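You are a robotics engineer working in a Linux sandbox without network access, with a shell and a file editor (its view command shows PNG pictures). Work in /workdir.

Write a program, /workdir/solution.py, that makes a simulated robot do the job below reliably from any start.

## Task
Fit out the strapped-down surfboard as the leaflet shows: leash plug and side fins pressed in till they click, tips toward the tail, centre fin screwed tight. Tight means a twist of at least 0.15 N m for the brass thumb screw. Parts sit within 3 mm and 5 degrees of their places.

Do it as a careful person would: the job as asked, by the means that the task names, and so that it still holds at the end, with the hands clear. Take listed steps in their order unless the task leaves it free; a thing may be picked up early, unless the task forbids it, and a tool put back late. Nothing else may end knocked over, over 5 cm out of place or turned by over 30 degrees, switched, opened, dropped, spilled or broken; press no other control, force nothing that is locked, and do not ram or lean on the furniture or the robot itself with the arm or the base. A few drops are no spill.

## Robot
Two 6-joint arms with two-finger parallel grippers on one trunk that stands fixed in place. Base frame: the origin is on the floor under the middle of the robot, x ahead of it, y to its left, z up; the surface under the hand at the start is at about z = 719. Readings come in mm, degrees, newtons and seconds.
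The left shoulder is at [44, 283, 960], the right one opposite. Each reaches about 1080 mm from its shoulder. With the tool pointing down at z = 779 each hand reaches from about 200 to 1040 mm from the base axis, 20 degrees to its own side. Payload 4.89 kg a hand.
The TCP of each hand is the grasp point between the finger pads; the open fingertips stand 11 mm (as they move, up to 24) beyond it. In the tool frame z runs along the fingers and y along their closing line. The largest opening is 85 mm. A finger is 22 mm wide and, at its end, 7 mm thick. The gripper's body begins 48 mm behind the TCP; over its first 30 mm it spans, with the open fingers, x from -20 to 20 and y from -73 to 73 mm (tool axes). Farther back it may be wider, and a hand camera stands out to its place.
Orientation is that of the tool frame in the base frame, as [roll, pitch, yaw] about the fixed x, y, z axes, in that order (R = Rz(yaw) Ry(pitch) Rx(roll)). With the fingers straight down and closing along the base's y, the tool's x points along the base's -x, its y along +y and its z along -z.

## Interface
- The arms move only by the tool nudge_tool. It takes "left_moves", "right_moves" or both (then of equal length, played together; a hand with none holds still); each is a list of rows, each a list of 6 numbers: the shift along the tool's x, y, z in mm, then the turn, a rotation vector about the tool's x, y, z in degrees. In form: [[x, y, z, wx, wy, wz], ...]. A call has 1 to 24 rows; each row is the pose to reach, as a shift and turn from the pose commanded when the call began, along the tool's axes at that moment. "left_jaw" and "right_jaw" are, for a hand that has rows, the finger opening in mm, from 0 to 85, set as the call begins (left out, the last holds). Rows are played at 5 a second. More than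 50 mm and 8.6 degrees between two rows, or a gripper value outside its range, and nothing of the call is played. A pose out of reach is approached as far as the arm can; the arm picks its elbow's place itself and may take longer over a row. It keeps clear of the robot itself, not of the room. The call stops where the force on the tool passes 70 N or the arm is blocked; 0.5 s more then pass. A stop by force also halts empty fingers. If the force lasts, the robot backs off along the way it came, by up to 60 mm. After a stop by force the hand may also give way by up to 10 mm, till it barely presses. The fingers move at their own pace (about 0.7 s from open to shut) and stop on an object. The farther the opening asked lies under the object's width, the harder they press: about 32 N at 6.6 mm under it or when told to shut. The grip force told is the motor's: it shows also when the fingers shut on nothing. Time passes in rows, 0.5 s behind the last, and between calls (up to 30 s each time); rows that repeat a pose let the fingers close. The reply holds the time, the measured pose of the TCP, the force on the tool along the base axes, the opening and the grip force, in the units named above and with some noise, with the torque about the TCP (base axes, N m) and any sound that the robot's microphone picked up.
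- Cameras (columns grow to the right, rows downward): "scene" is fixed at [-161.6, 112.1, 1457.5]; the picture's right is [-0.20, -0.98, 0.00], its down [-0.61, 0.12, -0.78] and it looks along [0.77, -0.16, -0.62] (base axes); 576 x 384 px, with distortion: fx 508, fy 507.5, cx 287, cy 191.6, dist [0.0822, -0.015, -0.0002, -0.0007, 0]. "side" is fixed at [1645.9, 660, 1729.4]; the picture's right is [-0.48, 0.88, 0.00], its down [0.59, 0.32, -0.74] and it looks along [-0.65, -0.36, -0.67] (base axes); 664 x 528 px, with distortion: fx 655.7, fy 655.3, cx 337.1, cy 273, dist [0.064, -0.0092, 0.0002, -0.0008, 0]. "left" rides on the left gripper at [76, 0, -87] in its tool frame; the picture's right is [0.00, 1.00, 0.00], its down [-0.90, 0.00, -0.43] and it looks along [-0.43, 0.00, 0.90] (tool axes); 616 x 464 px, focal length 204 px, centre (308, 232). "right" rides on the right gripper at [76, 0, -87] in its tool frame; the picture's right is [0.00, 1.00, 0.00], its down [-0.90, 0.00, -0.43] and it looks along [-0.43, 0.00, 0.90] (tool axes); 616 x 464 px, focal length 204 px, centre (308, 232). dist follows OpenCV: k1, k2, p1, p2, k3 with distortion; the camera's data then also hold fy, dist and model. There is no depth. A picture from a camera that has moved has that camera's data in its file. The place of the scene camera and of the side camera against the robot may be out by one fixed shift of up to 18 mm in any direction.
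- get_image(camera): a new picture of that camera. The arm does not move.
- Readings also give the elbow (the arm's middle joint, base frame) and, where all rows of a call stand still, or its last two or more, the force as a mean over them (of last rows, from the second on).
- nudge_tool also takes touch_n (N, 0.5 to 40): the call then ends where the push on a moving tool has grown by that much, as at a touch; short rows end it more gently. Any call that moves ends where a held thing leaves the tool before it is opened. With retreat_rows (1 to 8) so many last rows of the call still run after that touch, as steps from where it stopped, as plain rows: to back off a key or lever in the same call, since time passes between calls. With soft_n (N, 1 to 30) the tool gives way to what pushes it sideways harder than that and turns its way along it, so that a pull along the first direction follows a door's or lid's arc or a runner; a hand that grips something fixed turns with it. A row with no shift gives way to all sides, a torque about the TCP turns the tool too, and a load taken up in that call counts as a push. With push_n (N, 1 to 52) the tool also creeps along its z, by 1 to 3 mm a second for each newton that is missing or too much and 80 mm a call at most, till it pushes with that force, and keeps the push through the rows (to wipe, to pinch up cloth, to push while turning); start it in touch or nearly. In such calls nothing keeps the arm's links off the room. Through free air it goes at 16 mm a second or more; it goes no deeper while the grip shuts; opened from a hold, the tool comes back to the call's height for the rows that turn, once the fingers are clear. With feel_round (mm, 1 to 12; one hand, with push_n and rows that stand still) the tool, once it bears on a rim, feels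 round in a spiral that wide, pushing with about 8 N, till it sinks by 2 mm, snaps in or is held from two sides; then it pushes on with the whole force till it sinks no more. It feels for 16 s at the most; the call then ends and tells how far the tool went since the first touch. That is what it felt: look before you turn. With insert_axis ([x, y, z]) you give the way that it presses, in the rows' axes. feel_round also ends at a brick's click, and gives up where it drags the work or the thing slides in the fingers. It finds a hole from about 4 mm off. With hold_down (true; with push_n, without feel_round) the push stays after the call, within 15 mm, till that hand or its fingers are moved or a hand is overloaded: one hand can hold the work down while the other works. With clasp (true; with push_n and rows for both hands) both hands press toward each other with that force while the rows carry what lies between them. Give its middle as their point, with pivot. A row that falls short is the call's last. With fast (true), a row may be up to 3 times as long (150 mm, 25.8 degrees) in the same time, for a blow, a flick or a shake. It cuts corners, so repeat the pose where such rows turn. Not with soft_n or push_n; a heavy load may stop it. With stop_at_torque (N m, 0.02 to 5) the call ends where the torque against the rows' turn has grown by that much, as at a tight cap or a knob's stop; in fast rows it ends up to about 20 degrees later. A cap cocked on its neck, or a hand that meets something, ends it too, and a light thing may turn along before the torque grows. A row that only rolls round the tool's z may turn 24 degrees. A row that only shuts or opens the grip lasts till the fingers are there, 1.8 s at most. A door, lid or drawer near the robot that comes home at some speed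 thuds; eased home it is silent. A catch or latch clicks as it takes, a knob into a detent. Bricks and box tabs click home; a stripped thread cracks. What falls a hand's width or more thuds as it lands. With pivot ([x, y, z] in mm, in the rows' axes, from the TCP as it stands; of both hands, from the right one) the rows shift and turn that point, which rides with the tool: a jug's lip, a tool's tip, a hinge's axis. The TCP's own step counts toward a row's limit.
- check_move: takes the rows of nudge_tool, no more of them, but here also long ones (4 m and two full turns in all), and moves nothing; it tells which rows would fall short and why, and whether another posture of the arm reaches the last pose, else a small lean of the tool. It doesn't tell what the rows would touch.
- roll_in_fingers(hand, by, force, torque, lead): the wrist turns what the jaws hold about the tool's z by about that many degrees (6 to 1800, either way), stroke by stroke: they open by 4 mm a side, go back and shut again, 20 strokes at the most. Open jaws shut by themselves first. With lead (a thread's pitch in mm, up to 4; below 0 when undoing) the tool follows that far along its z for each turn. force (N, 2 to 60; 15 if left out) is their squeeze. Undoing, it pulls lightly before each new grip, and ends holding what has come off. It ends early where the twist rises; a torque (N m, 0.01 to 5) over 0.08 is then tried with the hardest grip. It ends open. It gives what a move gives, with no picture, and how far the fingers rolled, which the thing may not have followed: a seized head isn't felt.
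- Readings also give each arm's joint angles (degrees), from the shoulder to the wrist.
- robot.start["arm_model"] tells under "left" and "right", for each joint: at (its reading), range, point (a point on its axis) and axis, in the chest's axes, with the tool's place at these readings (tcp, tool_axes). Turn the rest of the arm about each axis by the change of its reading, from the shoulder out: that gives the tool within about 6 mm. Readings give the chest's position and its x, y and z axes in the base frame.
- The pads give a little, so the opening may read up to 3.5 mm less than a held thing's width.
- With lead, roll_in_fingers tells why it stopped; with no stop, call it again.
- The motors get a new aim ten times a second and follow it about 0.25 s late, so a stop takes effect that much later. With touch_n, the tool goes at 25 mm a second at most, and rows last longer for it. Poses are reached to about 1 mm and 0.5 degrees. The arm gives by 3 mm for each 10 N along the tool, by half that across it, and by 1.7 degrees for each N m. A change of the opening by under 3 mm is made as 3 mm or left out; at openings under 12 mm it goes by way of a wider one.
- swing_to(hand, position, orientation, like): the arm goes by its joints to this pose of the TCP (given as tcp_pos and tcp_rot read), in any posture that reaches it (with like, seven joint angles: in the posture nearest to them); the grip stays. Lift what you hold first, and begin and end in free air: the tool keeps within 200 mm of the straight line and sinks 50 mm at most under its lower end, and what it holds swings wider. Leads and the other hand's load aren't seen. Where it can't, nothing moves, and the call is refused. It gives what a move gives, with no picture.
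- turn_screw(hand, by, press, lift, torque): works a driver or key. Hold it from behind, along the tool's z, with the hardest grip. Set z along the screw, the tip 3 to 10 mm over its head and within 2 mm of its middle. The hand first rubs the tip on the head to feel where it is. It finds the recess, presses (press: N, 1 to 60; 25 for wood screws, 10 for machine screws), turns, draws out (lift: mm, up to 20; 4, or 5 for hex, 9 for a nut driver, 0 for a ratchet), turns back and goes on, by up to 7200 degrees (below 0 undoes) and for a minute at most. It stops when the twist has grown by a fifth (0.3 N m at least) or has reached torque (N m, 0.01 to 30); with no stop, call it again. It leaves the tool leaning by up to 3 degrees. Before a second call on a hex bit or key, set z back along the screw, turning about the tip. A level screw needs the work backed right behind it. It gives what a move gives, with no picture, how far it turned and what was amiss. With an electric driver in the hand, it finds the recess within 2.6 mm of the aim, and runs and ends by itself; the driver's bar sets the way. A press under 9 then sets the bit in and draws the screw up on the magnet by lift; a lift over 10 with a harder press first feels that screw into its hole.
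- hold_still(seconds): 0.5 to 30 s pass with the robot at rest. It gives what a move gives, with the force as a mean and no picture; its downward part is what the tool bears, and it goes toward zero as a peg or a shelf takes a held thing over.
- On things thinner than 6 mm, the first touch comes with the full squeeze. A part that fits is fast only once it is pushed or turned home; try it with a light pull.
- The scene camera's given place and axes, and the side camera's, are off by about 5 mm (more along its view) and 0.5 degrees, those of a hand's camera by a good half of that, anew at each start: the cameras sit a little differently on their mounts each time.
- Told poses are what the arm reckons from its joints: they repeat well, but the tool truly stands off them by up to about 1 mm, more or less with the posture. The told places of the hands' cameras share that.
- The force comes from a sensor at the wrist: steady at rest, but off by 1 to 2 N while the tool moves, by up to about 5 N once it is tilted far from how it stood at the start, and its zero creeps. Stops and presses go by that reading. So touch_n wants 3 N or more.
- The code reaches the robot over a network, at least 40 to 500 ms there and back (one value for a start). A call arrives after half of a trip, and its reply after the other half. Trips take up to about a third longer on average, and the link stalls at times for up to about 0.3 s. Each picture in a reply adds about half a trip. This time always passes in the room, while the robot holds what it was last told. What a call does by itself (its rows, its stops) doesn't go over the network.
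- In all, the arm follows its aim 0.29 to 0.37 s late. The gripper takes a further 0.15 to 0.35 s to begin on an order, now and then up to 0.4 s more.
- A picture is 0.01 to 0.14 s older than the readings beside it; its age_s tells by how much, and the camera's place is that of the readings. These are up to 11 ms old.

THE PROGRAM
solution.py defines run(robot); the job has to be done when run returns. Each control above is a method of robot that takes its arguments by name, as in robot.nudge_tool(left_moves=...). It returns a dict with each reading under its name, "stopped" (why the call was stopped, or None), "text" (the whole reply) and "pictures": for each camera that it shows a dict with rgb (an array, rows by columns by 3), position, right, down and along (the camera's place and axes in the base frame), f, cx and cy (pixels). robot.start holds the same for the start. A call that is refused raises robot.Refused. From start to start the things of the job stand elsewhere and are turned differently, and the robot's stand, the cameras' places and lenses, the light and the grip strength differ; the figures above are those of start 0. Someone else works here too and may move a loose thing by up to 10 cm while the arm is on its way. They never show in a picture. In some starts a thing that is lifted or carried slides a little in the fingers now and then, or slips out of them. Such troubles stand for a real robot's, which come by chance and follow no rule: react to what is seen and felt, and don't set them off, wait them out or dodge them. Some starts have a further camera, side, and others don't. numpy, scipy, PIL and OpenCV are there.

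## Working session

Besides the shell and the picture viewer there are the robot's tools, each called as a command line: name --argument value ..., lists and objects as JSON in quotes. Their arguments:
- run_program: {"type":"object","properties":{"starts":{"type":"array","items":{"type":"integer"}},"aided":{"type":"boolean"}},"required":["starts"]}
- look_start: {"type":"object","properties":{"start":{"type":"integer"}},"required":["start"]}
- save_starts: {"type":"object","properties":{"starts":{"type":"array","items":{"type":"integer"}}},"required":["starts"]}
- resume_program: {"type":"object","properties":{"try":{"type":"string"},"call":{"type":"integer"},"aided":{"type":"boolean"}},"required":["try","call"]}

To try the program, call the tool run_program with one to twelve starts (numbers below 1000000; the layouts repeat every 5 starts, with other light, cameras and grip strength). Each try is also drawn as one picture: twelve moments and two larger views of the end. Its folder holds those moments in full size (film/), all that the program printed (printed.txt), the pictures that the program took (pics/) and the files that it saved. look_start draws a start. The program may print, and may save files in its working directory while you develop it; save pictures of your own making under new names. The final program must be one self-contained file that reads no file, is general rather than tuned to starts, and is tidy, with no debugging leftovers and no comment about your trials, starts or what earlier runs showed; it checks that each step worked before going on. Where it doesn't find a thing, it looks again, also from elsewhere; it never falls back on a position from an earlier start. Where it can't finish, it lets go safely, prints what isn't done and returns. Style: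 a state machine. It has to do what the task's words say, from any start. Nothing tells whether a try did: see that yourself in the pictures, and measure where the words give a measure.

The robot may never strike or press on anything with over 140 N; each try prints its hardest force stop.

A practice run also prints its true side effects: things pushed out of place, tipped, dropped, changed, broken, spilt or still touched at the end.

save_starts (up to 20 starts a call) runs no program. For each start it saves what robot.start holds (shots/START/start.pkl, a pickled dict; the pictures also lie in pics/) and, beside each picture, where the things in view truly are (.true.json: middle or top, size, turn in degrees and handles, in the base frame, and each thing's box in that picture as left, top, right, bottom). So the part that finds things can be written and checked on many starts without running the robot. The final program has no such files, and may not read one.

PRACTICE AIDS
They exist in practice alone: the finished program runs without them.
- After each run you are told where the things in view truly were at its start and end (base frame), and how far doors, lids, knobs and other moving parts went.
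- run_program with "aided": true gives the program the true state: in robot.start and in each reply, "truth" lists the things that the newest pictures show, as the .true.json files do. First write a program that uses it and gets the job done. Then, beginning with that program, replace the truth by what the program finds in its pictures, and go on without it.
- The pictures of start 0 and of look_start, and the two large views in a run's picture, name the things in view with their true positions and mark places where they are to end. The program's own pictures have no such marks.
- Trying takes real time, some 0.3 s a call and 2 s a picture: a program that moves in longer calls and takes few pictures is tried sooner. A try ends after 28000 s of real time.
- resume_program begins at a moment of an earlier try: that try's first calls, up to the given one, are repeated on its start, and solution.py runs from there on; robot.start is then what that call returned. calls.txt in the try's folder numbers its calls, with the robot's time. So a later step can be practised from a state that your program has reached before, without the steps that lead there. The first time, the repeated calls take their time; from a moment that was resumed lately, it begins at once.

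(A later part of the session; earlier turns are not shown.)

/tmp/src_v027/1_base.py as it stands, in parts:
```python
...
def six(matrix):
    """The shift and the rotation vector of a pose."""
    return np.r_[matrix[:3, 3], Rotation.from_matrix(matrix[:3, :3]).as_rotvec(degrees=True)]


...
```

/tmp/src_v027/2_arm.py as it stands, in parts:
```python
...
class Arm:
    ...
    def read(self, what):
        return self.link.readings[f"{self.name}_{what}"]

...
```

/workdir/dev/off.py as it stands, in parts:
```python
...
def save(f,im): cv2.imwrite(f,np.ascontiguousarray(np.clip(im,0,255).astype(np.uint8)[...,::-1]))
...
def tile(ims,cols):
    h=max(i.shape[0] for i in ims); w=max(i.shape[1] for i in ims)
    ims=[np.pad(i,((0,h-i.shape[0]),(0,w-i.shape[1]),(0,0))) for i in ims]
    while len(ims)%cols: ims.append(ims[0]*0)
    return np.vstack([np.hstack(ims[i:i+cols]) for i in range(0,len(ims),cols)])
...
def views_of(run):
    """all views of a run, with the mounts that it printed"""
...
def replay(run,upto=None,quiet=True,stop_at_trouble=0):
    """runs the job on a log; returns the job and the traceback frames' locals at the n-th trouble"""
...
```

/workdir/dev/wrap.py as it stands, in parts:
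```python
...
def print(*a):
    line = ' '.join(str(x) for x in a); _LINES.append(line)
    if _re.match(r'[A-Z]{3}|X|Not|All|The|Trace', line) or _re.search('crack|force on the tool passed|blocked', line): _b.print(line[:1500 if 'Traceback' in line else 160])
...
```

```bash
cd /workdir && cat dev/brief.sh dev/build.sh; cat dev/off.py; ls dev; ls runs/028_start43 runs/028_start43/pics | head -30
```

```text
#!/bin/bash
# brief.sh run [from-pattern] [to-pattern]
sed -n "/${2:-choose}/,/${3:-^All}/p" /workdir/runs/$1/dbg.txt | grep -v -E "^   press|fin pose|    fit|board near|spots|  found|== .*(recover|choose|carry|grasp)" | sed -E 's/  +/ /g' | cut -c1-170
#!/bin/bash
# build.sh [final | extra files]
cd /workdir
if [ "$1" = final ]; then cat src/*.py | grep -v '# DBG$' > solution.py; else cat src/*.py "$@" dev/wrap.py > solution.py; fi
python3 -c "
import ast;ast.parse(open('solution.py').read());exec(open('solution.py').read(),{})" && wc -l solution.py
import sys,pickle,json,time,types,glob
for f in sorted(glob.glob('/workdir/src/*.py')): exec(compile(open(f).read(),f,'exec'))
np.set_printoptions(precision=2,suppress=True,linewidth=170)
def save(f,im): cv2.imwrite(f,np.ascontiguousarray(np.clip(im,0,255).astype(np.uint8)[...,::-1]))
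def overlay(view,pts,scale=2,crop=None,col=(0,255,0)):
    px=view.project(pts); im=view.rgb.copy(); im[view.hidden>0]=im[view.hidden>0]*0.7+(0,0,40)
    x0=y0=0
    if crop:
        c=np.median(px,axis=0).astype(int); x0=int(np.clip(c[0]-crop,0,im.shape[1]-2*crop)); y0=int(np.clip(c[1]-crop,0,im.shape[0]-2*crop)); im=im[y0:y0+2*crop,x0:x0+2*crop]
    im=np.ascontiguousarray(np.clip(cv2.resize(im,None,fx=scale,fy=scale,interpolation=cv2.INTER_CUBIC),0,255).astype(np.uint8))
    for p in (px-(x0,y0)+0.5)*scale-0.5:
        if abs(p).max()<1e4: cv2.circle(im,(int(round(p[0])),int(round(p[1]))),1,col,-1)
    return im
def tile(ims,cols):
    h=max(i.shape[0] for i in ims); w=max(i.shape[1] for i in ims)
    ims=[np.pad(i,((0,h-i.shape[0]),(0,w-i.shape[1]),(0,0))) for i in ims]
    while len(ims)%cols: ims.append(ims[0]*0)
    return np.vstack([np.hstack(ims[i:i+cols]) for i in range(0,len(ims),cols)])
def old_views(run,mount=(0.3,-3.7,-1.2,0,-0.39,0)):
    s=pickle.load(open('/workdir/shots/0/start.pkl','rb')); link=Link(types.SimpleNamespace(start=s)); arms={n:Arm(link,n) for n in('left','right')}
    arms['left'].mount=pose(*mount); arms['left'].calibrated=True
    V=[]
    for d in pickle.load(open(f'/workdir/runs/{run}_start0/shots.pkl','rb')):
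        link.readings=d['reading']; v=View(d,arms[d['hand']]); v.tag=d['tag']; v.truth=d['truth']; v.reading=d['reading']; V.append(v)
    return V,arms
def load(run):
    log=pickle.load(open(glob.glob(f'/workdir/runs/{run}/log.pkl')[0],'rb'))
    for n,kw,r,st in log:
        if isinstance(r,dict):
            for p in r['pictures'].values(): p['rgb']=cv2.imdecode(np.frombuffer(p['rgb'],np.uint8),1)
    return log
class End(BaseException): pass
class Replay:
    class Refused(Exception): pass
    def __init__(s,log,upto=None): s.log=log; s.start=log[0][2]; s.n=0; s.upto=upto or len(log)-1
    def __getattr__(s,name):
        def f(**kw):
            s.n+=1
            if s.n>s.upto or s.log[s.n][0]!=name: raise End(s.n)
            if isinstance(s.log[s.n][2],str): raise s.Refused(s.log[s.n][2])
            return s.log[s.n][2]
        return f
def views_of(run):
    """all views of a run, with the mounts that it printed"""
    import re
    log=load(run); link=Link(types.SimpleNamespace(start=log[0][2])); arms={n:Arm(link,n) for n in('left','right')}; V={}; boards={}
    for l in open((glob.glob(f'/workdir/runs/{run}/dbg.txt')+[f'/workdir/runs/{run}/printed.txt'])[0]):
        m=re.match(r'(left|right) \[(.*?)\].*\[(.*?)\]',l)
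        if m: a=arms[m[1]]; a.mount=pose(*map(float,m[2].split()[:6])); a.calibrated=True; boards[m[1]]=pose(*map(float,m[3].split()))
    k={'left':0,'right':0}
    for i,(n,kw,r,st) in enumerate(log):
        if isinstance(r,str): continue
        if 'left_tcp_pos' in r: link.readings=r
        if n=='get_image':
            c=kw['camera']; v=View(r['pictures'][c],arms.get(c)); v.state=st; v.truth=r.get('truth'); v.name=c; v.n=i; V[i]=v
            if c in k:
                k[c]+=1
                if k[c]==2 and c in boards: v.balance(boards[c]); arms[c].gains=v.gains
    return V,boards,log
def truth_of(*a): return ''
def expect(*a): return ''
def replay(run,upto=None,quiet=True,stop_at_trouble=0):
    """runs the job on a log; returns the job and the traceback frames' locals at the n-th trouble"""
    import io,contextlib
    log=load(run); job=Job(Replay(log,upto)); state=State.SURVEY; k=0; frames={}
    with contextlib.redirect_stdout(io.StringIO() if quiet else sys.stdout):
        while state is not State.DONE:
            try: state=getattr(job,state.name.lower())()
            except (Trouble,End) as e:
                k+=1
                if isinstance(e,End) or k==stop_at_trouble:
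                    tb=e.__traceback__
                    while tb: frames[tb.tb_frame.f_code.co_name]=dict(tb.tb_frame.f_locals); tb=tb.tb_next
                    break
                state=job.after_trouble_in(state)
    return job,frames
def why(b,arm,goal,opening,part=None,held=None):
    start=arm.aim; print('start',six(start),'goal',six(goal))
    st=[start]+arm.sweep(start,goal)
    for t in [start]+rows_through(st,60):
        p=arm.posture(t); print('  ',t[:3,3],t[:3,2],'slack %.0f roll %.0f'%(p.slack,p.roll),p.easy,'room %.0f'%b.room(arm,[t],opening,part,held))
brief.sh
build.sh
e1.py
e2.py
e3.py
e4.py
e5.py
ed.py
i_fins.py
i_plug.py
i_round.py
i_screw.py
inject.py
lib0.py
mont.py
off.py
t1.py
t2.py
t3.py
t4.py
t5.py
t6.py
t_cover.py
t_drop.py
t_plan.py
t_round.py
t_screw.py
t_shape.py
t_start.py
t_why.py
vis0.py
wrap.py
x0.pkl
x1.py
x_flat.py
runs/028_start43:
calls.txt
dbg.txt
film
film.png
log.pkl
pics
printed.txt
solution.py

runs/028_start43/pics:
000_left.json
000_left.png
000_right.json
000_right.png
000_scene.json
000_scene.png
000_side.json
000_side.png
004_left.json
004_left.png
008_left.json
008_left.png
011_left.json
011_left.png
014_left.json
014_left.png
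017_left.json
017_left.png
019_left.json
```

```bash
cd /workdir && dev/brief.sh 028_start43 "centre fin" | head -90; cat dev/wrap.py
```

```text
centre fin right cost 210 slot 0 grip [13.49 0. 86.84 0. -0. 0. ] True to [-113.1 0. 1.2 0. 0. 0. ] True
== #76 t=191 locate
 located [-0.02 0.21 -0.1 0. 0. -0.04] 0.89 195
 shut 6.3 38.5 [0.81 0.23 0.39] [-0.22 0.67 0.62 0.3 0.1 0.07]
 expect E[843.4 -77. 907.1] y-103.7 t0.0 f832.5 5.9 T[843 -77 901] y-104 t3 f821
== #85 t=219 enter
 #87 nudge_tool ["stopped in row 4 (right hand): the force on the tool changed by as much as was asked; the commanded pose now lies on the row's line, as far along as t"]
 aim [0. 0.] at [-0.42 -0.12] -3.3 F [-0.75 -0.12 1.29] False
ENTER: the teal centre fin touches too early
== #88 t=227 show
 shown [ 2.91 0. -5.21 0. -2.96 -0. ] 0.86 118 3 E[844. -76.7 925.6] y-103.7 t3.0 f849.0 T[844 -77 925] y-104 t3 f846
 #99 nudge_tool ["stopped in row 3 (right hand): the force on the tool changed by as much as was asked; the commanded pose now lies on the row's line, as far along as t"]
CARRY: the right arm stopped: stopped in row 3 (right hand): the force on the tool changed by as much as was asked; the commanded pose now lies on the row's line, as far 
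== #100 t=268 show
 shown [ 8.34 0. -31.58 0.01 -5.71 0.01] 0.38 62 3 E[843.1 -79.6 899.9] y-104.4 t5.9 f821.6 T[843 -77 886] y-104 t6 f801
SHOW: the teal centre fin is not made out in the fingers
== #108 t=286 show
 shown [-1.66 -0. 11.74 0. 2.01 0. ] 0.11 13 3 E[843.8 -77.4 949.3] y-104.4 t1.8 f872.9 T[843 -78 890] y-104 t7 f805
SHOW: the teal centre fin is not made out in the fingers
== #115 t=297 show
 shown [-0.25 -0. 11.18 -0. 1.77 0. ] 0.1 11 3 E[843.6 -78.4 954.3] y-104.4 t1.6 f878.0 T[843 -78 895] y-104 t7 f810
SHOW: the teal centre fin is not made out in the fingers
== #122 t=309 show
 shown [-0.05 0. 11.66 0. -2.18 0. ] 0.16 19 3 E[844.4 -74.5 959.1] y-104.4 t2.3 f882.9 T[843 -78 900] y-104 t7 f814
SHOW: the teal centre fin is not made out in the fingers
== #129 t=320 show
 shown [-2.23 -0. 6.98 -0. -0.22 0. ] 0.11 14 3 E[844.5 -74.7 959.8] y-104.4 t0.4 f884.8 T[843 -79 905] y-104 t8 f819
SHOW: the teal centre fin is not made out in the fingers
== #136 t=332 show
 shown [-2.31 -0. 6.77 0. -2.56 -0. ] 0.13 16 3 E[845.3 -71.9 964. ] y-104.4 t2.7 f887.6 T[843 -79 910] y-104 t8 f823
SHOW: the teal centre fin is not made out in the fingers
== #143 t=343 show
 shown [-1.8 0. 2.2 -0. -0.32 0. ] 0.14 18 3 E[844.7 -74.7 964.9] y-104.4 t0.5 f889.9 T[843 -79 915] y-104 t8 f828
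SHOW: the teal centre fin is not made out in the fingers
== #150 t=354 show
 shown [-2.99 -0.01 0.85 0. -2.08 -0. ] 0.12 16 3 E[845.5 -72. 968.2] y-104.4 t2.2 f892.1 T[843 -79 919] y-104 t8 f832
SHOW: the teal centre fin is not made out in the fingers
== #157 t=366 show
 shown [-2.11 -0. -0.54 0. -2.6 0. ] 0.12 16 3 E[845.5 -72.1 971.4] y-104.4 t2.8 f894.9 T[843 -80 924] y-104 t9 f836
SHOW: the teal centre fin is not made out in the fingers
== #163 t=374 give_up
 #167 nudge_tool ['stopped in row 15 (right hand): the force on the tool passed its limit at 94 N (the readings are from after the stop); the commanded pose is now the m'
GIVE_UP: the right arm stopped: stopped in row 15 (right hand): the force on the tool passed its limit at 94 N (the readings are from after the stop); the commanded pose 
== #167 t=391 finish
Not done: centre fin, thumb screw, far front fin, near front fin, far rear fin, near rear fin


# ======================= development wrapper (not part of the final program)
import pickle as _pk, traceback as _tb, re as _re
np.set_printoptions(precision=2, suppress=True, linewidth=200)
_run = run
class _Rec:
    def __init__(s, robot):
        s._r = robot; s.start = robot.start; s.Refused = robot.Refused; s.log = []; s.truth = robot.start.get('truth'); s.n = 0
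        s._keep('start', {}, robot.start)
    def _keep(s, name, kw, r):
        d = dict(r)
        d['pictures'] = {k: {**p, 'rgb': cv2.imencode('.png', np.asarray(p['rgb']))[1].tobytes()} for k, p in r.get('pictures', {}).items()}
        s.log.append((name, kw, d, _STATE[0]))
    def __getattr__(s, name):
        def f(**kw):
            s.n += 1
            try:
                r = getattr(s._r, name)(**kw)
            except s.Refused as e:
                s.log.append((name, kw, str(e), _STATE[0])); raise
            s._keep(name, kw, r)
            if name == 'get_image' and r.get('truth'): s.truth = r['truth']
            x = [l for l in r['text'].split('\n') if _re.match('heard|stopped', l)]
            if x: print('      #%d' % s.n, name, [l[:150] for l in x])
            return r
        return f
_STATE = ['']
REC = [None]
def truth_of(part, near=None):
    T = [t for t in (REC[0].truth or []) if part.shape.name in t['name']]
    if near is not None and T: T = [min(T, key=lambda t: norm(np.array(t['centre']) - apply(near, part.shape.hull).mean(0)))]
    return ' '.join('T%s y%d t%d f%d' % (np.array(t['centre'], int), t['yaw'], t['tilt'], t['foot_top_z'][0]) for t in T)
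def expect(part, where):
    h = part.shape.hull
    return 'E%s y%.1f t%.1f f%.1f' % (apply(where, (h.max(0) + h.min(0)) / 2).round(1), heading(where[:3, 0]), tilt(where), apply(where, h)[:, 2].min())
import builtins as _b
_LINES = []
def print(*a):
    line = ' '.join(str(x) for x in a); _LINES.append(line)
    if _re.match(r'[A-Z]{3}|X|Not|All|The|Trace', line) or _re.search('crack|force on the tool passed|blocked', line): _b.print(line[:1500 if 'Traceback' in line else 160])
def _wrap_state(name):
    f = getattr(Job, name)
    def g(self):
        _STATE[0] = name
        if name not in QUIET: print('== #%d t=%.0f %s' % (REC[0].n, self.link.readings['t'], name))
        return f(self)
    setattr(Job, name, g)
QUIET = ()
for _s in State:
    if hasattr(Job, _s.name.lower()): _wrap_state(_s.name.lower())
def run(robot):
    REC[0] = rec = _Rec(robot)
    try:
        _run(rec)
    except Exception:
        print(_tb.format_exc())
    finally:
        open('dbg.txt', 'w').write('\n'.join(_LINES) + '\n')
        _b.print('snaps', sum('snap' in l for l in _LINES), 'tight', sum('rose to the torque' in l and '#' in l for l in _LINES))
        _pk.dump(rec.log, open('log.pkl', 'wb'))
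```

```bash
cd /workdir && cat > /tmp/a.py <<'E'
exec(open('dev/off.py').read())
V,b,log=views_of('028_start43')
ks=[k for k in V if 80<k<116]; print(ks)
for i in range(78,108):
    n,kw,r,st=log[i]
    if isinstance(r,dict): print(i,n,st,r.get('t'),r.get('right_grip_width'),r.get('right_gripper_force'),r.get('right_tcp_pos'),r.get('right_wrist_force'),(r.get('stopped') or '')[:40])
save('/tmp/a.png',tile([V[k].rgb for k in ks[:8]],3))
E
python3 /tmp/a.py
```

```text
[85, 92, 94, 95, 104, 106, 107, 111, 113, 114]
78 get_image locate None None None None None 
79 nudge_tool grasp 201.1 26.2 0.0 [659.8, -537.3, 827.7] [0.1, 0.7, 0.0] 
80 nudge_tool grasp 203.9 6.3 38.5 [660.0, -537.3, 826.8] [0.4, 0.8, 0.3] 
81 nudge_tool grasp 206.4 6.3 38.0 [659.5, -537.4, 853.4] [-0.2, 1.2, -1.1] 
82 nudge_tool carry 214.4 5.9 38.1 [837.8, -98.9, 952.6] [0.0, 0.5, -1.3] 
83 nudge_tool carry 216.5 5.9 37.3 [838.1, -99.1, 954.1] [0.2, 0.5, -1.3] 
84 nudge_tool carry 218.7 5.9 37.7 [838.2, -99.1, 934.6] [-0.4, 0.8, -0.8] 
85 get_image carry None None None None None 
86 nudge_tool enter 222.5 5.9 37.4 [838.5, -99.1, 917.1] [-0.2, 0.9, 2.8] 
87 nudge_tool enter 224.0 5.9 38.2 [838.5, -99.1, 917.1] [-0.2, 1.6, 0.3] stopped in row 4 (right hand): the force
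88 hold_still recover 226.7 5.9 37.6 [838.5, -99.1, 917.1] [-0.6, 1.1, 0.0] 
89 nudge_tool show 229.8 5.9 38.2 [838.7, -98.9, 958.8] [0.9, 0.7, -1.2] 
90 nudge_tool show 236.7 5.9 37.9 [838.6, -99.0, 958.9] [0.5, 1.1, -1.2] 
91 nudge_tool show 240.3 5.9 38.0 [838.7, -99.2, 958.9] [0.5, 0.6, -0.4] 
92 get_image show None None None None None 
93 nudge_tool show 243.6 5.9 37.3 [838.7, -98.9, 958.8] [0.1, 0.9, -0.5] 
94 get_image show None None None None None 
95 get_image show None None None None None 
96 nudge_tool carry 257.9 3.1 33.7 [838.7, -98.8, 959.2] [-0.1, 0.1, 0.3] 
97 nudge_tool carry 261.2 3.1 33.8 [838.7, -99.0, 959.3] [-0.2, 0.8, 0.6] 
98 nudge_tool carry 263.5 3.1 34.0 [837.5, -101.5, 960.0] [0.7, 1.9, 3.2] 
99 nudge_tool carry 264.8 3.1 34.0 [837.7, -101.1, 959.8] [0.2, 1.7, 1.3] stopped in row 3 (right hand): the force
100 hold_still recover 267.6 3.1 33.9 [837.8, -100.7, 959.7] [0.3, 1.4, 0.3] 
101 nudge_tool show 269.0 3.1 33.7 [837.8, -100.8, 964.7] [0.2, 0.5, -1.5] 
102 nudge_tool show 275.7 3.1 34.0 [837.8, -100.9, 964.8] [0.3, 0.4, -0.9] 
103 nudge_tool show 279.2 3.1 33.9 [837.8, -100.8, 964.7] [0.5, 1.2, -1.3] 
104 get_image show None None None None None 
105 nudge_tool show 282.4 3.1 33.8 [837.9, -100.6, 964.7] [0.5, 1.0, -1.5] 
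106 get_image show None None None None None 
107 get_image show None None None None None 
```

View /tmp/a.png

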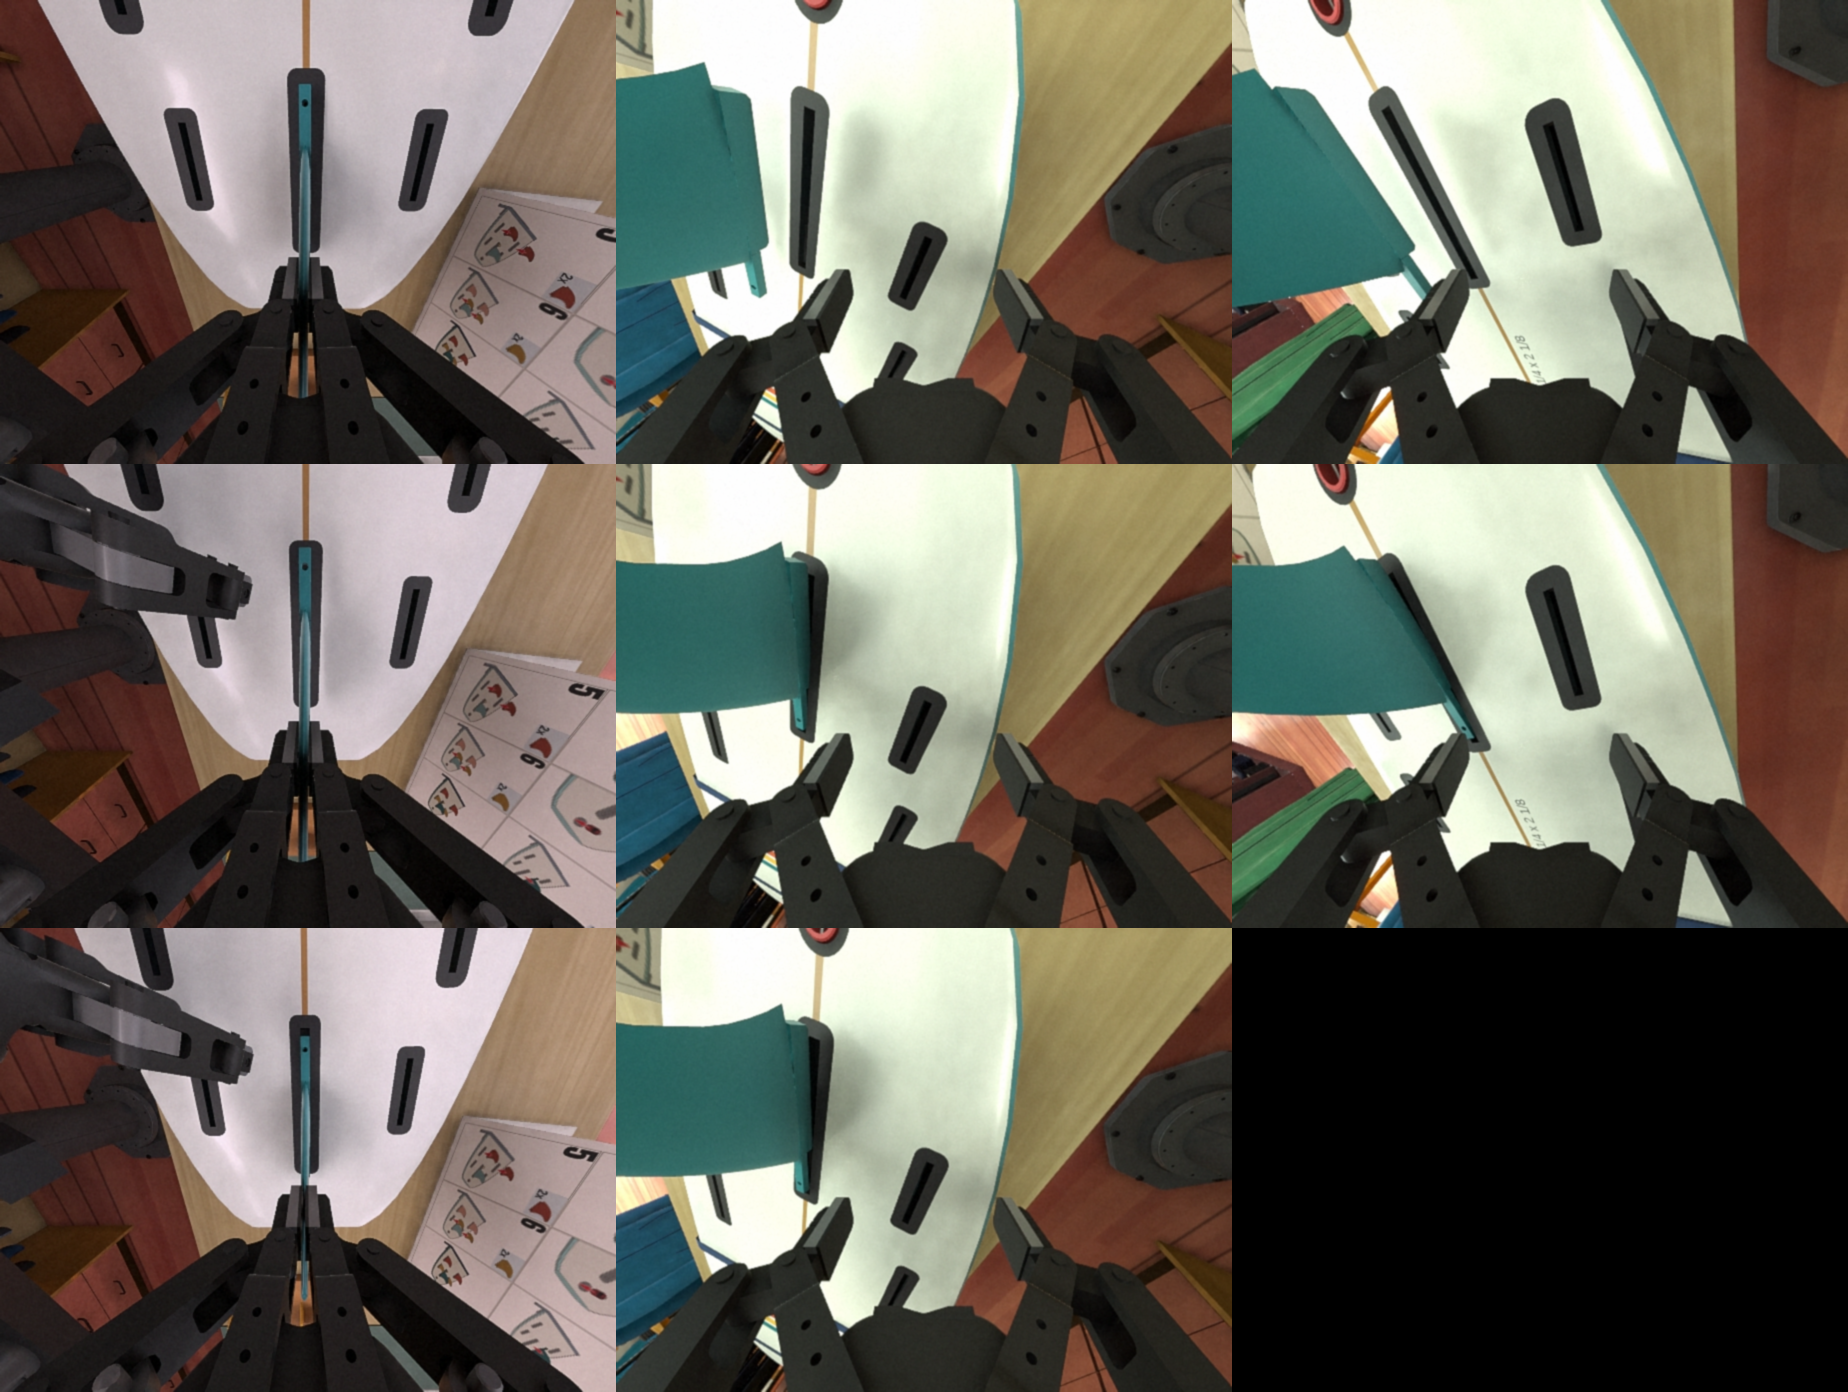

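```bash
cd /workdir && dev/brief.sh 028_start34 "leash plug" | head -30; echo ======; dev/brief.sh 028_start41 "near front fin" | head -24; echo =====; dev/brief.sh 028_start42 "leash plug" | grep -E "^[a-zA-Z]|Found|#.*heard" | head -50
```

```text
leash plug right cost 213 slot None grip [-0. -0. 10.88 0. -0. 30. ] True to [ 0. 0. 14. 0. 0. 180.] True
== #40 t=100 locate
 located [ 0.28 -0.14 0. 0. 0. -0. ] 0.92 E[456.2 24.9 744.2] y57.0 t0.0 f735.9 T[456 25 745] y-123 t0 f736
 located [ 0.24 -0.18 0. 0. 0. -0. ] 0.97 E[456.5 25. 744.2] y57.0 t0.0 f735.9 T[456 25 745] y-123 t0 f736
 shut 23.6 30.7 [0.01 0.22 0.3 ] [0.27 0.02 0.04 0.1 0.1 0.1 ]
 #49 nudge_tool ['stopped in row 12 (right hand): the held thing left the tool; the commanded pose is now the measured one']
CARRY: the part slipped out of the right hand
== #52 t=145 search
Found leash plug 0.8 157 [ 35. 11. -82.] E[689.5 158.2 725.4] y56.0 t0.0 f717.2 T[690 159 727] y-124 t0 f718
CHOOSE: no hand can bring the leash plug to its place
== #74 t=217 search
Found leash plug 0.89 189 [ 34. 11. -82.] E[689.9 158.5 725.4] y56.0 t0.0 f717.2 T[690 159 727] y-124 t0 f718
CHOOSE: no hand can bring the leash plug to its place
== #103 t=314 search
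Found leash plug 0.85 165 [ 34. 11. -82.] E[689.8 158.3 725.4] y57.0 t0.0 f717.2 T[690 159 727] y-124 t0 f718
CHOOSE: no hand can bring the leash plug to its place
== #139 t=435 search
Found leash plug 0.86 182 [ 34. 11. -82.] E[689.7 158.5 725.4] y54.0 t0.0 f717.2 T[690 159 727] y-124 t0 f718
CHOOSE: no hand can bring the leash plug to its place
== #168 t=534 search
Found leash plug 0.84 164 [ 34. 11. -82.] E[689.9 158.4 725.4] y56.0 t0.0 f717.2 T[690 159 727] y-124 t0 f718
CHOOSE: no hand can bring the leash plug to its place
== #204 t=658 search
Found leash plug 0.88 186 [ 34. 11. -82.] E[689.5 158.5 725.4] y56.0 t0.0 f717.2 T[690 159 727] y-124 t0 f718
CHOOSE: no hand can bring the leash plug to its place
== #233 t=758 search
Found leash plug 0.77 150 [ 34. 11. -82.] E[689.9 158.4 725.4] y57.0 t0.0 f717.2 T[690 159 727] y-124 t0 f718
CHOOSE: no hand can bring the leash plug to its place
== #268 t=888 search
Found leash plug 0.81 171 [ 34. 11. -82.] E[689.7 158.5 725.4] y58.0 t0.0 f717.2 T[690 159 727] y-124 t0 f718
======
near front fin left cost 211 slot 106 grip [11.24 0. 69.69 0. -0. 0. ] True to [-300. -135. 1.2 0. 0. -0. ] True
== #146 t=554 locate
 located [ 0.14 0.65 0.6 0. 0. -0.15] 0.97 110
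 shut 5.0 38.6 [-0.22 0.4 0.18] [ 0.19 -0.34 0.61 0.2 -0.1 0.07]
 #154 nudge_tool ['stopped in row 6 (left hand): the held thing left the tool; the commanded pose is now the measured one']
CARRY: the part slipped out of the left hand
== #157 t=594 search
Found orange side fin 0.9 256 [-244. 9. 9.] E[864.8 395. 815. ] y-120.3 t99.2 f804.6 T[864 395 816] y-120 t98 f786
CHOOSE: no hand can bring the orange side fin to its place
== #176 t=650 search
Found orange side fin 0.9 254 [-243. 9. 9.] E[864.7 394.3 815.2] y-120.6 t98.8 f804.5 T[864 395 816] y-120 t98 f786
CHOOSE: no hand can bring the orange side fin to its place
== #197 t=723 search
Found orange side fin 0.9 254 [-243. 9. 9.] E[864.6 394.2 815. ] y-120.6 t99.0 f804.5 T[864 395 816] y-120 t98 f786
CHOOSE: no hand can bring the orange side fin to its place
== #218 t=797 search
Found orange side fin 0.9 254 [-243. 9. 9.] E[864.8 394.4 815.3] y-120.6 t98.8 f804.7 T[864 395 816] y-120 t98 f786
CHOOSE: no hand can bring the orange side fin to its place
== #239 t=869 search
Found orange side fin 0.88 246 [-243. 9. 9.] E[864.5 394.4 815.1] y-120.5 t98.8 f804.6 T[864 395 816] y-120 t98 f786
CHOOSE: no hand can bring the orange side fin to its place
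== #260 t=942 search
Found orange side fin 0.9 253 [-243. 9. 9.] E[864.6 394.3 815.3] y-120.6 t98.9 f804.6 T[864 395 816] y-120 t98 f786
CHOOSE: no hand can bring the orange side fin to its place
=====
leash plug right cost 211 slot None grip [-0. 0. 10.88 0. -0. 0. ] True to [ -0. 0. 14. 0. 0. 180.] True
leash plug right cost 210 slot None grip [-0. 0. 10.88 0. -0. 0. ] True to [ -0. 0. 14. 0. 0. 180.] True
 #89 nudge_tool ['heard: snap']
centre fin right cost 210 slot 0 grip [13.49 0. 86.84 0. -0. 0. ] True to [-113.1 0. 1.2 0. 0. 0. ] True
thumb screw right cost 221 slot None grip [ 4.15 0. 11.02 -15.69 0. -179.32] True to [-201.1 0. 23. 0. 0. -40. ] True
CARRY: the part slipped out of the right hand
Found thumb screw 0.86 88 [ 90. -80. -85.] E[ 736.9 -200.3 740.6] y180.0 t180.0 f725.9 T[ 737 -200 740] y31 t180 f725
thumb screw right cost 566 slot None grip [ 15.82 0. -25.32 -166.3 0. -68.88] True to [-287.1 -55. 10.9 -0. -90. 0. ] False
CARRY: the part slipped out of the right hand
Found thumb screw 0.82 169 [-250. -92. 12.] E[769.3 132.5 827. ] y31.5 t90.0 f815.5 T[769 132 827] y122 t90 f812
thumb screw left cost 514 slot None grip [ 17.88 0. -6. -127.28 0. -127.28] True to [-286.4 -55. 15.12 0. -62. 0. ] False
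Found thumb screw 0.77 175 [-280. -60. 13.] E[814.5 153.1 823.6] y-86.9 t62.0 f815.4 T[814 153 823] y159 t62 f801
thumb screw left cost 226 slot None grip [ 4.15 0. 11.02 -15.69 0. -179.32] True to [-201.1 0. 23. -0. -0. -100. ] True
far front fin right cost 572 slot -53 grip [11.97 0. 73.84 0. 10. 0. ] True to [-300. -135. 1.2 0. 0. 0. ] False
CARRY: the part slipped out of the right hand
Found orange side fin 0.64 168 [ 353. -137. -69.] E[ 638.1 -454.8 746.2] y-58.2 t90.0 f746.2 T[ 637 -454 746] y-59 t91 f741
CHOOSE: no hand can bring the orange side fin to its place
Found orange side fin 0.73 187 [ 353. -138. -69.] E[ 636.9 -455. 746.2] y-58.6 t90.0 f746.2 T[ 637 -454 746] y-59 t91 f741
CHOOSE: no hand can bring the orange side fin to its place
Found orange side fin 0.75 192 [ 353. -138. -69.] E[ 636.9 -454.7 746.2] y-58.7 t90.0 f746.2 T[ 637 -454 746] y-59 t91 f741
CHOOSE: no hand can bring the orange side fin to its place
Found orange side fin 0.73 187 [ 353. -138. -69.] E[ 636.9 -454.9 746.2] y-58.8 t90.0 f746.2 T[ 637 -454 746] y-59 t91 f741
CHOOSE: no hand can bring the orange side fin to its place
Found orange side fin 0.7 180 [ 353. -138. -69.] E[ 636.9 -455. 746.2] y-58.7 t90.0 f746.2 T[ 637 -454 746] y-59 t91 f741
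CHOOSE: no hand can bring the orange side fin to its place
Found orange side fin 0.7 181 [ 353. -138. -69.] E[ 636.8 -454.9 746.2] y-58.8 t90.0 f746.2 T[ 637 -454 746] y-59 t91 f741
CHOOSE: no hand can bring the orange side fin to its place
Found orange side fin 0.71 182 [ 353. -138. -69.] E[ 636.9 -454.9 746.2] y-58.8 t90.0 f746.2 T[ 637 -454 746] y-59 t91 f741
CHOOSE: no hand can bring the orange side fin to its place
Found orange side fin 0.71 183 [ 353. -138. -69.] E[ 636.8 -454.9 746.2] y-58.8 t90.0 f746.2 T[ 637 -454 746] y-59 t91 f741
CHOOSE: no hand can bring the orange side fin to its place
Found orange side fin 0.71 183 [ 353. -138. -69.] E[ 636.9 -454.9 746.2] y-58.8 t90.0 f746.2 T[ 637 -454 746] y-59 t91 f741
CHOOSE: no hand can bring the orange side fin to its place
Found orange side fin 0.72 184 [ 353. -138. -69.] E[ 636.9 -455.1 746.2] y-58.8 t90.0 f746.2 T[ 637 -454 746] y-59 t91 f741
CHOOSE: no hand can bring the orange side fin to its place
Not done: far front fin, near front fin, far rear fin, near rear fin
```

```bash
cd /workdir && cat > /tmp/a.py <<'E'
exec(open('dev/off.py').read())
ims=[]
for r in (34,41,42):
    V,b,log=views_of(f'028_start{r}')
    ks=list(V)[-3:]; print(ks)
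    ims+=[V[k].rgb for k in ks]
save('/tmp/a.png',tile(ims,3))
E
python3 /tmp/a.py
```

```text
[354, 357, 361]
[357, 361, 364]
[462, 465, 468]
```

View /tmp/a.png

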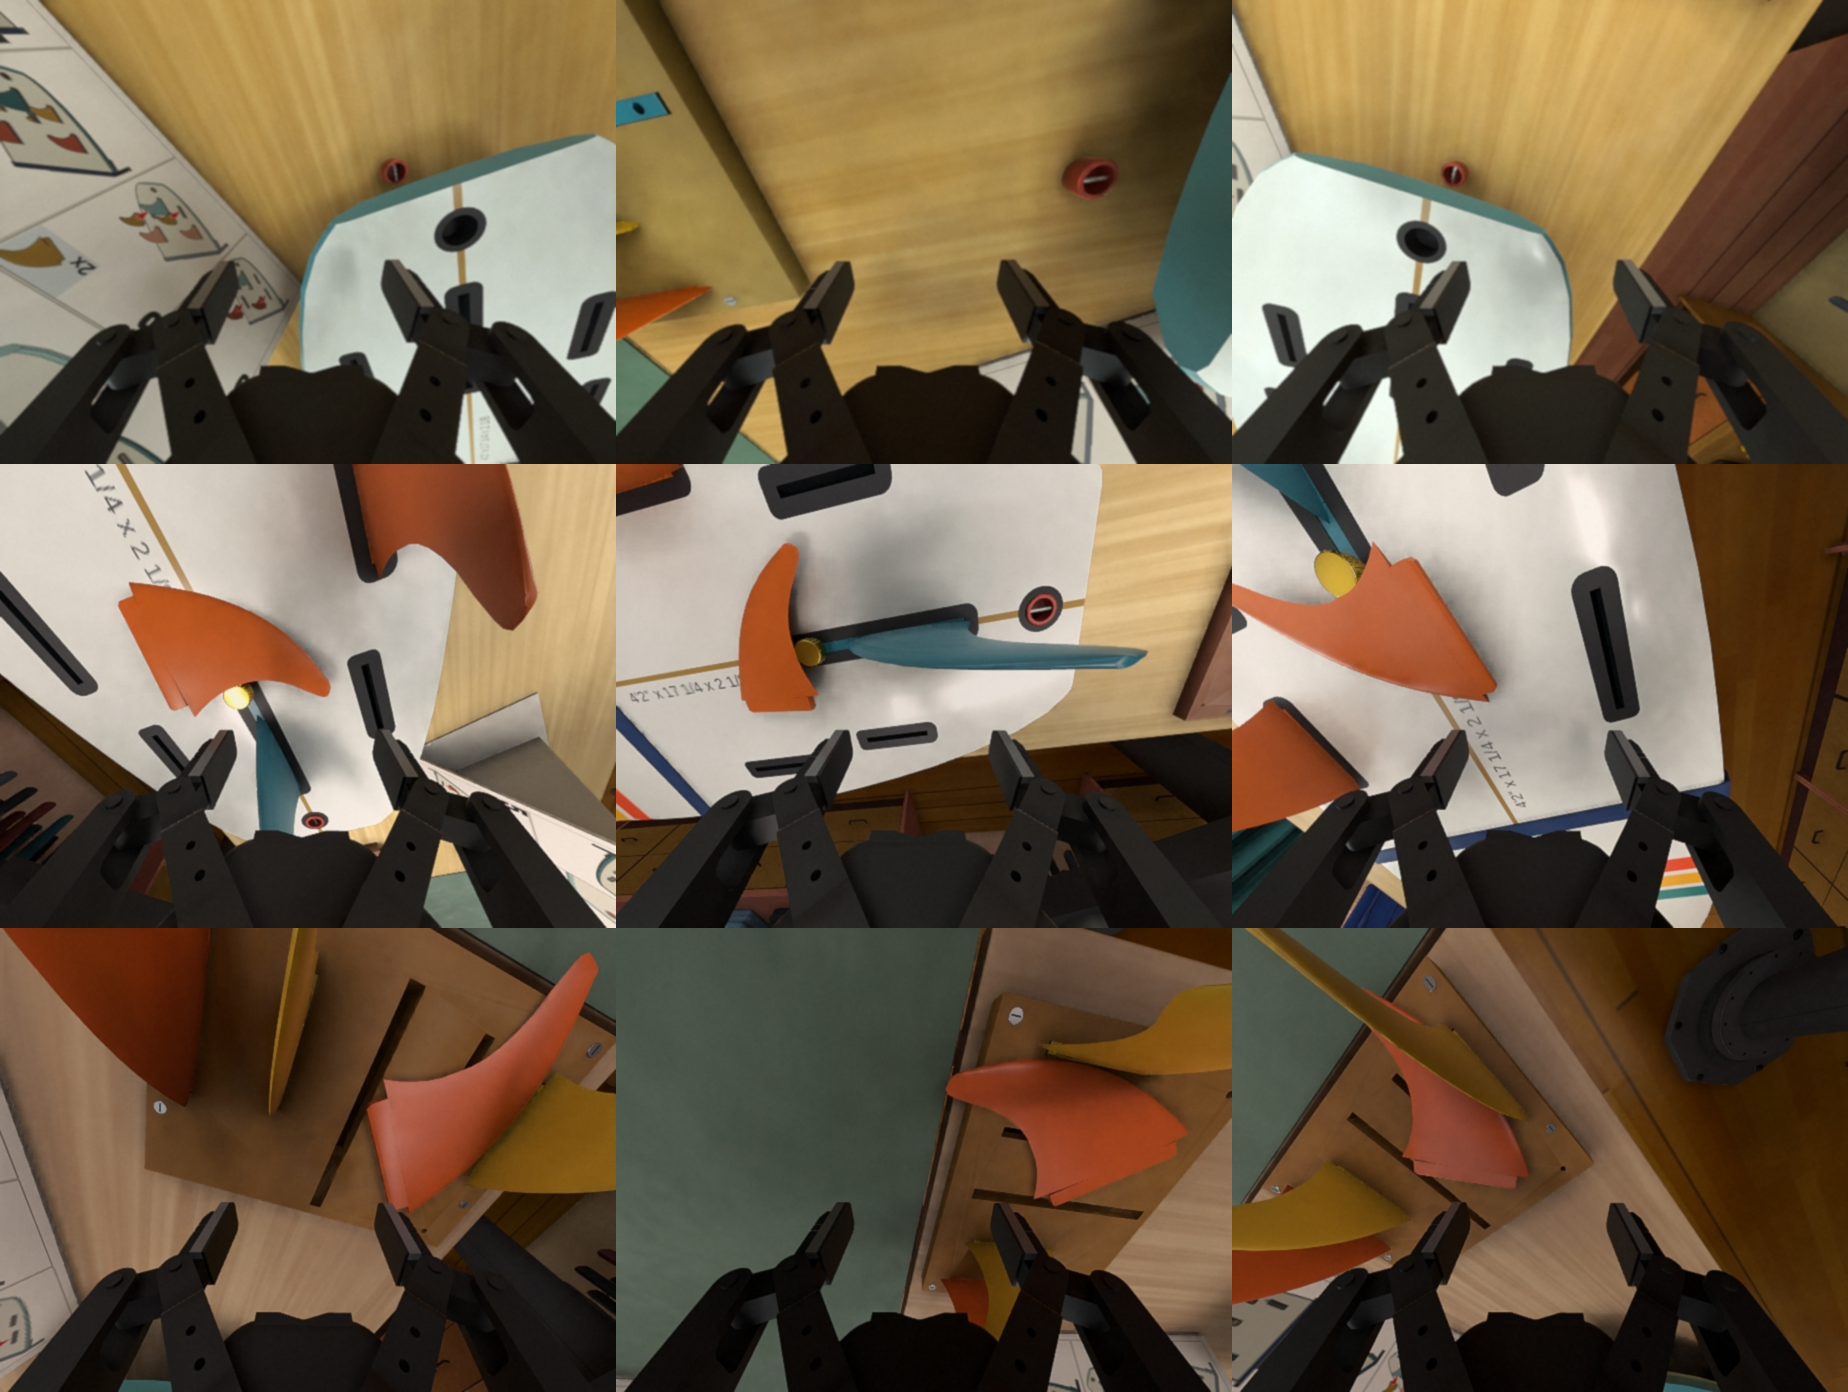

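```bash
cd /workdir && cat dev/t_why.py dev/t_cover.py dev/t_plan.py dev/ed.py; cat dev/inject.py dev/i_fins.py dev/i_round.py; nproc; python3 -c "import mujoco" 
```

```text
exec(open('/workdir/dev/t_cover.py').read().split("if __name__=='__main__'")[0])
def who(b,balls,part):
    rs=[b.clearance(x[None],part,[]) for x in balls]; i=int(np.argmin(rs)); return '%.0f b%d%s'%(rs[i],i%(len(balls)//4),apply(inv(b.board),balls[i,:3]).round().astype(int))
for seed in map(int,sys.argv[1:]):
    b,s,p,d=scene(seed); print(seed,d)
    places=b.places(s,p)
    for arm in b.arms:
        for g in edge_grips(p.shape):
            tool=p.pose@g.hold
            if tool[2,2]>0.1 or g.firm: continue
            tools=[tool, tool @ pose(z=-g.run_in / 2), tool @ pose(z=-g.run_in), raised(tool, 26)]
            P=[arm.posture(t,g.opening) for t in tools]
            sl,e=min(q.slack for q in P),min(q.ease for q in P)
            r=b.room(arm,tools,g.opening,p,alone=True)
            if sl<-40 or r<-25: continue
            print('  ',arm.name,g.cost,'lean %.0f'%np.degrees(np.arccos(-g.hold[2,2]/0.94)),'s%.0f e%.1f'%(sl,e),who(b,np.vstack([q.balls for q in P]),p),''.join('.x'[int(b.strain(arm,g,p,b.board@q.pose)<np.inf)] for q in places))
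exec(open('/workdir/dev/t_plan.py').read().split("if __name__")[0])
from multiprocessing import Pool
def chain2(b,step,part):
    places=b.places(step,part); out=[]
    for k in range(5):
        for a in b.arms: park(a)
        for allowed in (places[:1],places[:2],places):
            move=b.plan(part,allowed)
            if move.cost<np.inf: break
        else: return out+['NOPLAN']
        c,arm,g,part.pose,place=move
        if not b.route(arm,part.pose@g.hold@pose(z=-g.run_in),85): return out+['NOROUTE0']
        arm.aim=arm.within_reach(raised(part.pose@g.hold,26),1)
        if g.drags:
            if any(b.strain(arm,g,part,w)==np.inf for w in drag_path(part.shape,part.pose,b.board@place.pose)): out.append('short')
            out.append('drag')
        elif not b.route(arm,arm.within_reach(raised(b.board@place.pose@g.hold,40+place.sunk),2),np.mean(g.width),part,inv(g.hold)): return out+['NOROUTE1']
        part.pose=b.board@place.pose
        out.append('%s%d%s'%(arm.name[0],g.cost,'' if place.final else '>%s%d'%('gs'[int(place.sunk>0)],place.pose[0,3])))
        if place.final and g.firm: return out
    return out+['LOOP']
def scene(seed):
    r=np.random.default_rng(seed); i=seed%5; b=world(i); steps=leaflet(b.far_side); k=r.choice([1,3,4,5,6])
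    for s in steps[:k]:
        p=[p for p in b.parts if p.shape is s.shape and not p.fitted][0]; p.fitted=True; p.slot=None; p.pose=b.board@pose(s.x,s.y,s.shape.seated)
    s=steps[k]; p=[p for p in b.parts if p.shape is s.shape and not p.fitted][0]; p.slot=None
    while True:
        x=r.uniform(s.x,200); y=np.interp(x,(s.x,100,350),(s.y,s.y*r.uniform(0.5,1),-69))+r.normal(0,15)
        yaw=r.normal(0,12) if r.random()<0.6 else r.uniform(-180,180); side=r.choice((-90,90))
        w=b.board@pose(x,y,0,rz=yaw)@pose(rx=side)@pose(z=15)
        g=b.ground(apply(w,p.shape.hull))[:,2]; z=b.ground(apply(w,p.shape.middle))[2]
        if g.max()>z: continue
        p.pose=raised(w,z-w[2,3]+3.3)
        if b.clearance(np.insert(apply(p.pose,p.shape.hull),3,2,axis=1),p,[])>0: break
    return b,s,p,(i,s.name,round(x),round(y),round(yaw),int(side))
def one(seed):
    b,s,p,d=scene(seed); t=time.time(); o=chain2(b,s,p)
    return seed,d,o,round(time.time()-t)
if __name__=='__main__':
    R=Pool().map(one,range(int(sys.argv[1])),1)
    for r in R:
        if r[2][-1][0] in 'NL' or len(sys.argv)>2: print(r)
    import collections; print(collections.Counter(r[2][-1] if r[2][-1][0] in 'NL' else len(r[2]) for r in R))
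exec(open('/workdir/dev/off.py').read())
def world(i):
    s=pickle.load(open(f'/workdir/shots/{i}/start.pkl','rb')); link=Link(types.SimpleNamespace(start=s)); arms=[Arm(link,n) for n in('left','right')]
    T={t['name']:t for t in json.load(open(f'/workdir/shots/{i}/pics/000_scene.true.json'))['things']}; t=T['teal centre fin']
    K=pose(*t['centre'],rz=t['yaw'])@pose(8.5,0,-60); B=K@pose(-355.5,69,71.7)
    b=Bench(arms,B); b.stock_rack(K,(YELLOW,ORANGE,TEAL,YELLOW,ORANGE))
    b.parts+=[Part(PLUG,K@pose(-95,-40,17)),Part(SCREW,K@pose(*RACK_SCREW))]
    for a in arms: park(a)
    b.table_edge=233
    return b
def park(a): a.aim=a.upright(a.base+(390,a.side*180,140))
def chain(b,step,parts,verbose=True):
    places=places_for(step,b.far_side); out=[]
    for k in range(5):
        t0=time.time()
        for a in b.arms: park(a)
        for allowed in (places[:1],places):
            move,part=min([(b.plan(p,allowed),p) for p in parts],key=lambda x:x[0].cost)
            if move.cost<np.inf: break
        else: return out+['NOPLAN']
        parts=[part]; c,arm,g,part.pose,place=move; part.slot=None; t1=time.time()
        try:
            b.route(arm,part.pose@g.hold@pose(z=-g.run_in),85)
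            arm.aim=arm.within_reach(raised(part.pose@g.hold,26),1)
            r=b.route(arm,arm.within_reach(raised(b.board@place.pose@g.hold,40+place.sunk),2),np.mean(g.width),part,inv(g.hold))
        except Trouble as e: return out+['NOROUTE%d'%(gap(arm.aim,part.pose@g.hold)[0]<50)]
        part.pose=b.board@place.pose; t2=time.time()
        arm.aim=arm.within_reach(part.pose@g.hold@pose(z=-g.run_in),1)
        top=apply(part.pose,part.shape.core).mean(axis=0)
        lk=b.lookout(b.arms,top,[(b.board@pose(rz=x)@pose(ry=55))[:3,2] for x in (90,-90)],170,part)
        if verbose: print('  ',step.name,arm.name,'cost',round(c),'grip',six(g.hold@DOWN).round(),'to',six(place.pose).round(),'top',round(max(x[2,3] for x in r)-b.board[2,3]),'look',lk and (lk[0].name,apply(inv(part.pose)@lk[1],CAMERA).round()),'%.1f %.1f %.1f'%(t1-t0,t2-t1,time.time()-t2))
        out.append('%s%d%s'%(arm.name[0],g.cost,'' if place.final else '>s' if place.sunk else '>g'))
        if place.final and g.firm: return out
    return out+['LOOP']
if __name__=='__main__':
  for i in range(5):
    b=world(i); print('layout',i)
    for step in leaflet(b.far_side):
        parts=[p for p in b.parts if p.shape is step.shape and not p.fitted]
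        o=chain(b,step,parts)
        if o[-1][0] in 'NL': print(o)
        [p for p in parts if p.slot is None][0].fitted=True

def sub(f,a,b):
    s=open(f).read(); assert s.count(a)==1,(f,a,s.count(a)); open(f,'w').write(s.replace(a,b))
def cut(f,a,b,new):
    s=open(f).read(); i=s.index(a); j=s.index(b,i) if b else len(s); open(f,'w').write(s[:i]+new+s[j:])
BASE,ARM,VIS,PLAN,JOB=('/workdir/src/'+f for f in ('1_base.py','2_arm.py','3_vision.py','4_plan.py','5_job.py'))


# ---- development: lets parts fall on the way, to practise the recovery
_bring, _calibrate = Job.bring, Job.study_rack
def _study(self):
    r = _calibrate(self)
    self.rng = np.random.default_rng(int(abs(sum(self.link.robot.start['left_tcp_pos'])) * 10) + SALT)
    self.todo = [s for s in self.todo if s.name in KEEP]
    self.dropped = []
    return r
def bring(self, tool):
    name = self.todo[0].name
    if DROP.count(name) > self.dropped.count(name) and self.place.final:
        self.dropped.append(name); self.setbacks = self.rounds = 0
        arm = self.arm
        self.park(self.bench.other(arm))
        rows = rows_through([arm.aim] + self.way_to(arm, arm.within_reach(tool, 2), arm.opening, self.part, self.held), 30)
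        length = np.cumsum([0] + [gap(a, b)[0] for a, b in zip(rows, rows[1:])])
        k = max(1, int(np.searchsorted(length, self.rng.uniform(*WHERE) * length[-1])))
        arm.glide(*rows[:k], step=31)
        print('INJECT', name, apply(inv(self.bench.board), arm.aim[:3, 3]).round())
        arm.move(*rows[k:k + 4], step=31, jaw=85)
    _bring(self, tool)
def give_up(self):
    print('SKIP', self.todo[0].name)
    if self.held is not None: self.let_go()
    self.part.fitted, self.part.suspects, self.setbacks, self.rounds, self.shunned = True, [], 0, 0, []
    self.todo.pop(0)
    return State.CHOOSE
Job.bring, Job.study_rack, Job.give_up = bring, _study, give_up
SETBACKS_PER_STEP = 4
SALT = 0
WHERE = (0.15, 0.9)
KEEP = DROP = ("centre fin", "far front fin", "near front fin", "far rear fin", "near rear fin")
SALT = 0
WHERE = (0.15, 0.9)
KEEP = DROP = ("leash plug", "centre fin", "thumb screw")
2
```

```bash
cd /workdir && python3 -c "import mujoco; print(mujoco.__version__)"; cat > dev/t_stuck.py <<'E'
"""saves the state of the bench at the first 'no hand' of a run"""
exec(open('/workdir/dev/off.py').read())
def dump(job,name):
    b=job.bench
    pickle.dump(dict(start=job.link.robot.start,board=b.board,rack=b.rack,edge=b.table_edge,step=job.todo[0].name,who=b.parts.index(job.part),
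        parts=[(p.shape.name,p.pose,p.slot,p.first_pose,p.fitted) for p in b.parts]),open(f'/workdir/dev/cases/{name}.pkl','wb'))
for run in sys.argv[1:]:
    L=[l for l in open(f'/workdir/runs/{run}/dbg.txt') if __import__('re').match('[A-Z_]{4,}:',l)]
    n=[i for i,l in enumerate(L) if 'no hand' in l][0]+1
    job,fr=replay(run,stop_at_trouble=n); job.link.robot.start['pictures']={}; dump(job,run); print(run,list(fr),six(inv(job.bench.board)@job.part.pose))
E
mkdir -p dev/cases; time python3 dev/t_stuck.py 028_start34 028_start41 028_start42
```

```text
3.10.0
028_start34 ['replay', 'choose'] [ 34.52  11.   -72.7    0.     0.   176.81]
028_start41 ['replay', 'choose'] [-253.29  -35.52   13.7   -98.7   -12.72  -12.31]
028_start42 ['replay', 'choose'] [ 316.43 -108.71  -68.92   85.85   31.87   31.87]
real	2m45.604s
user	2m46.296s
sys	0m0.936s
```

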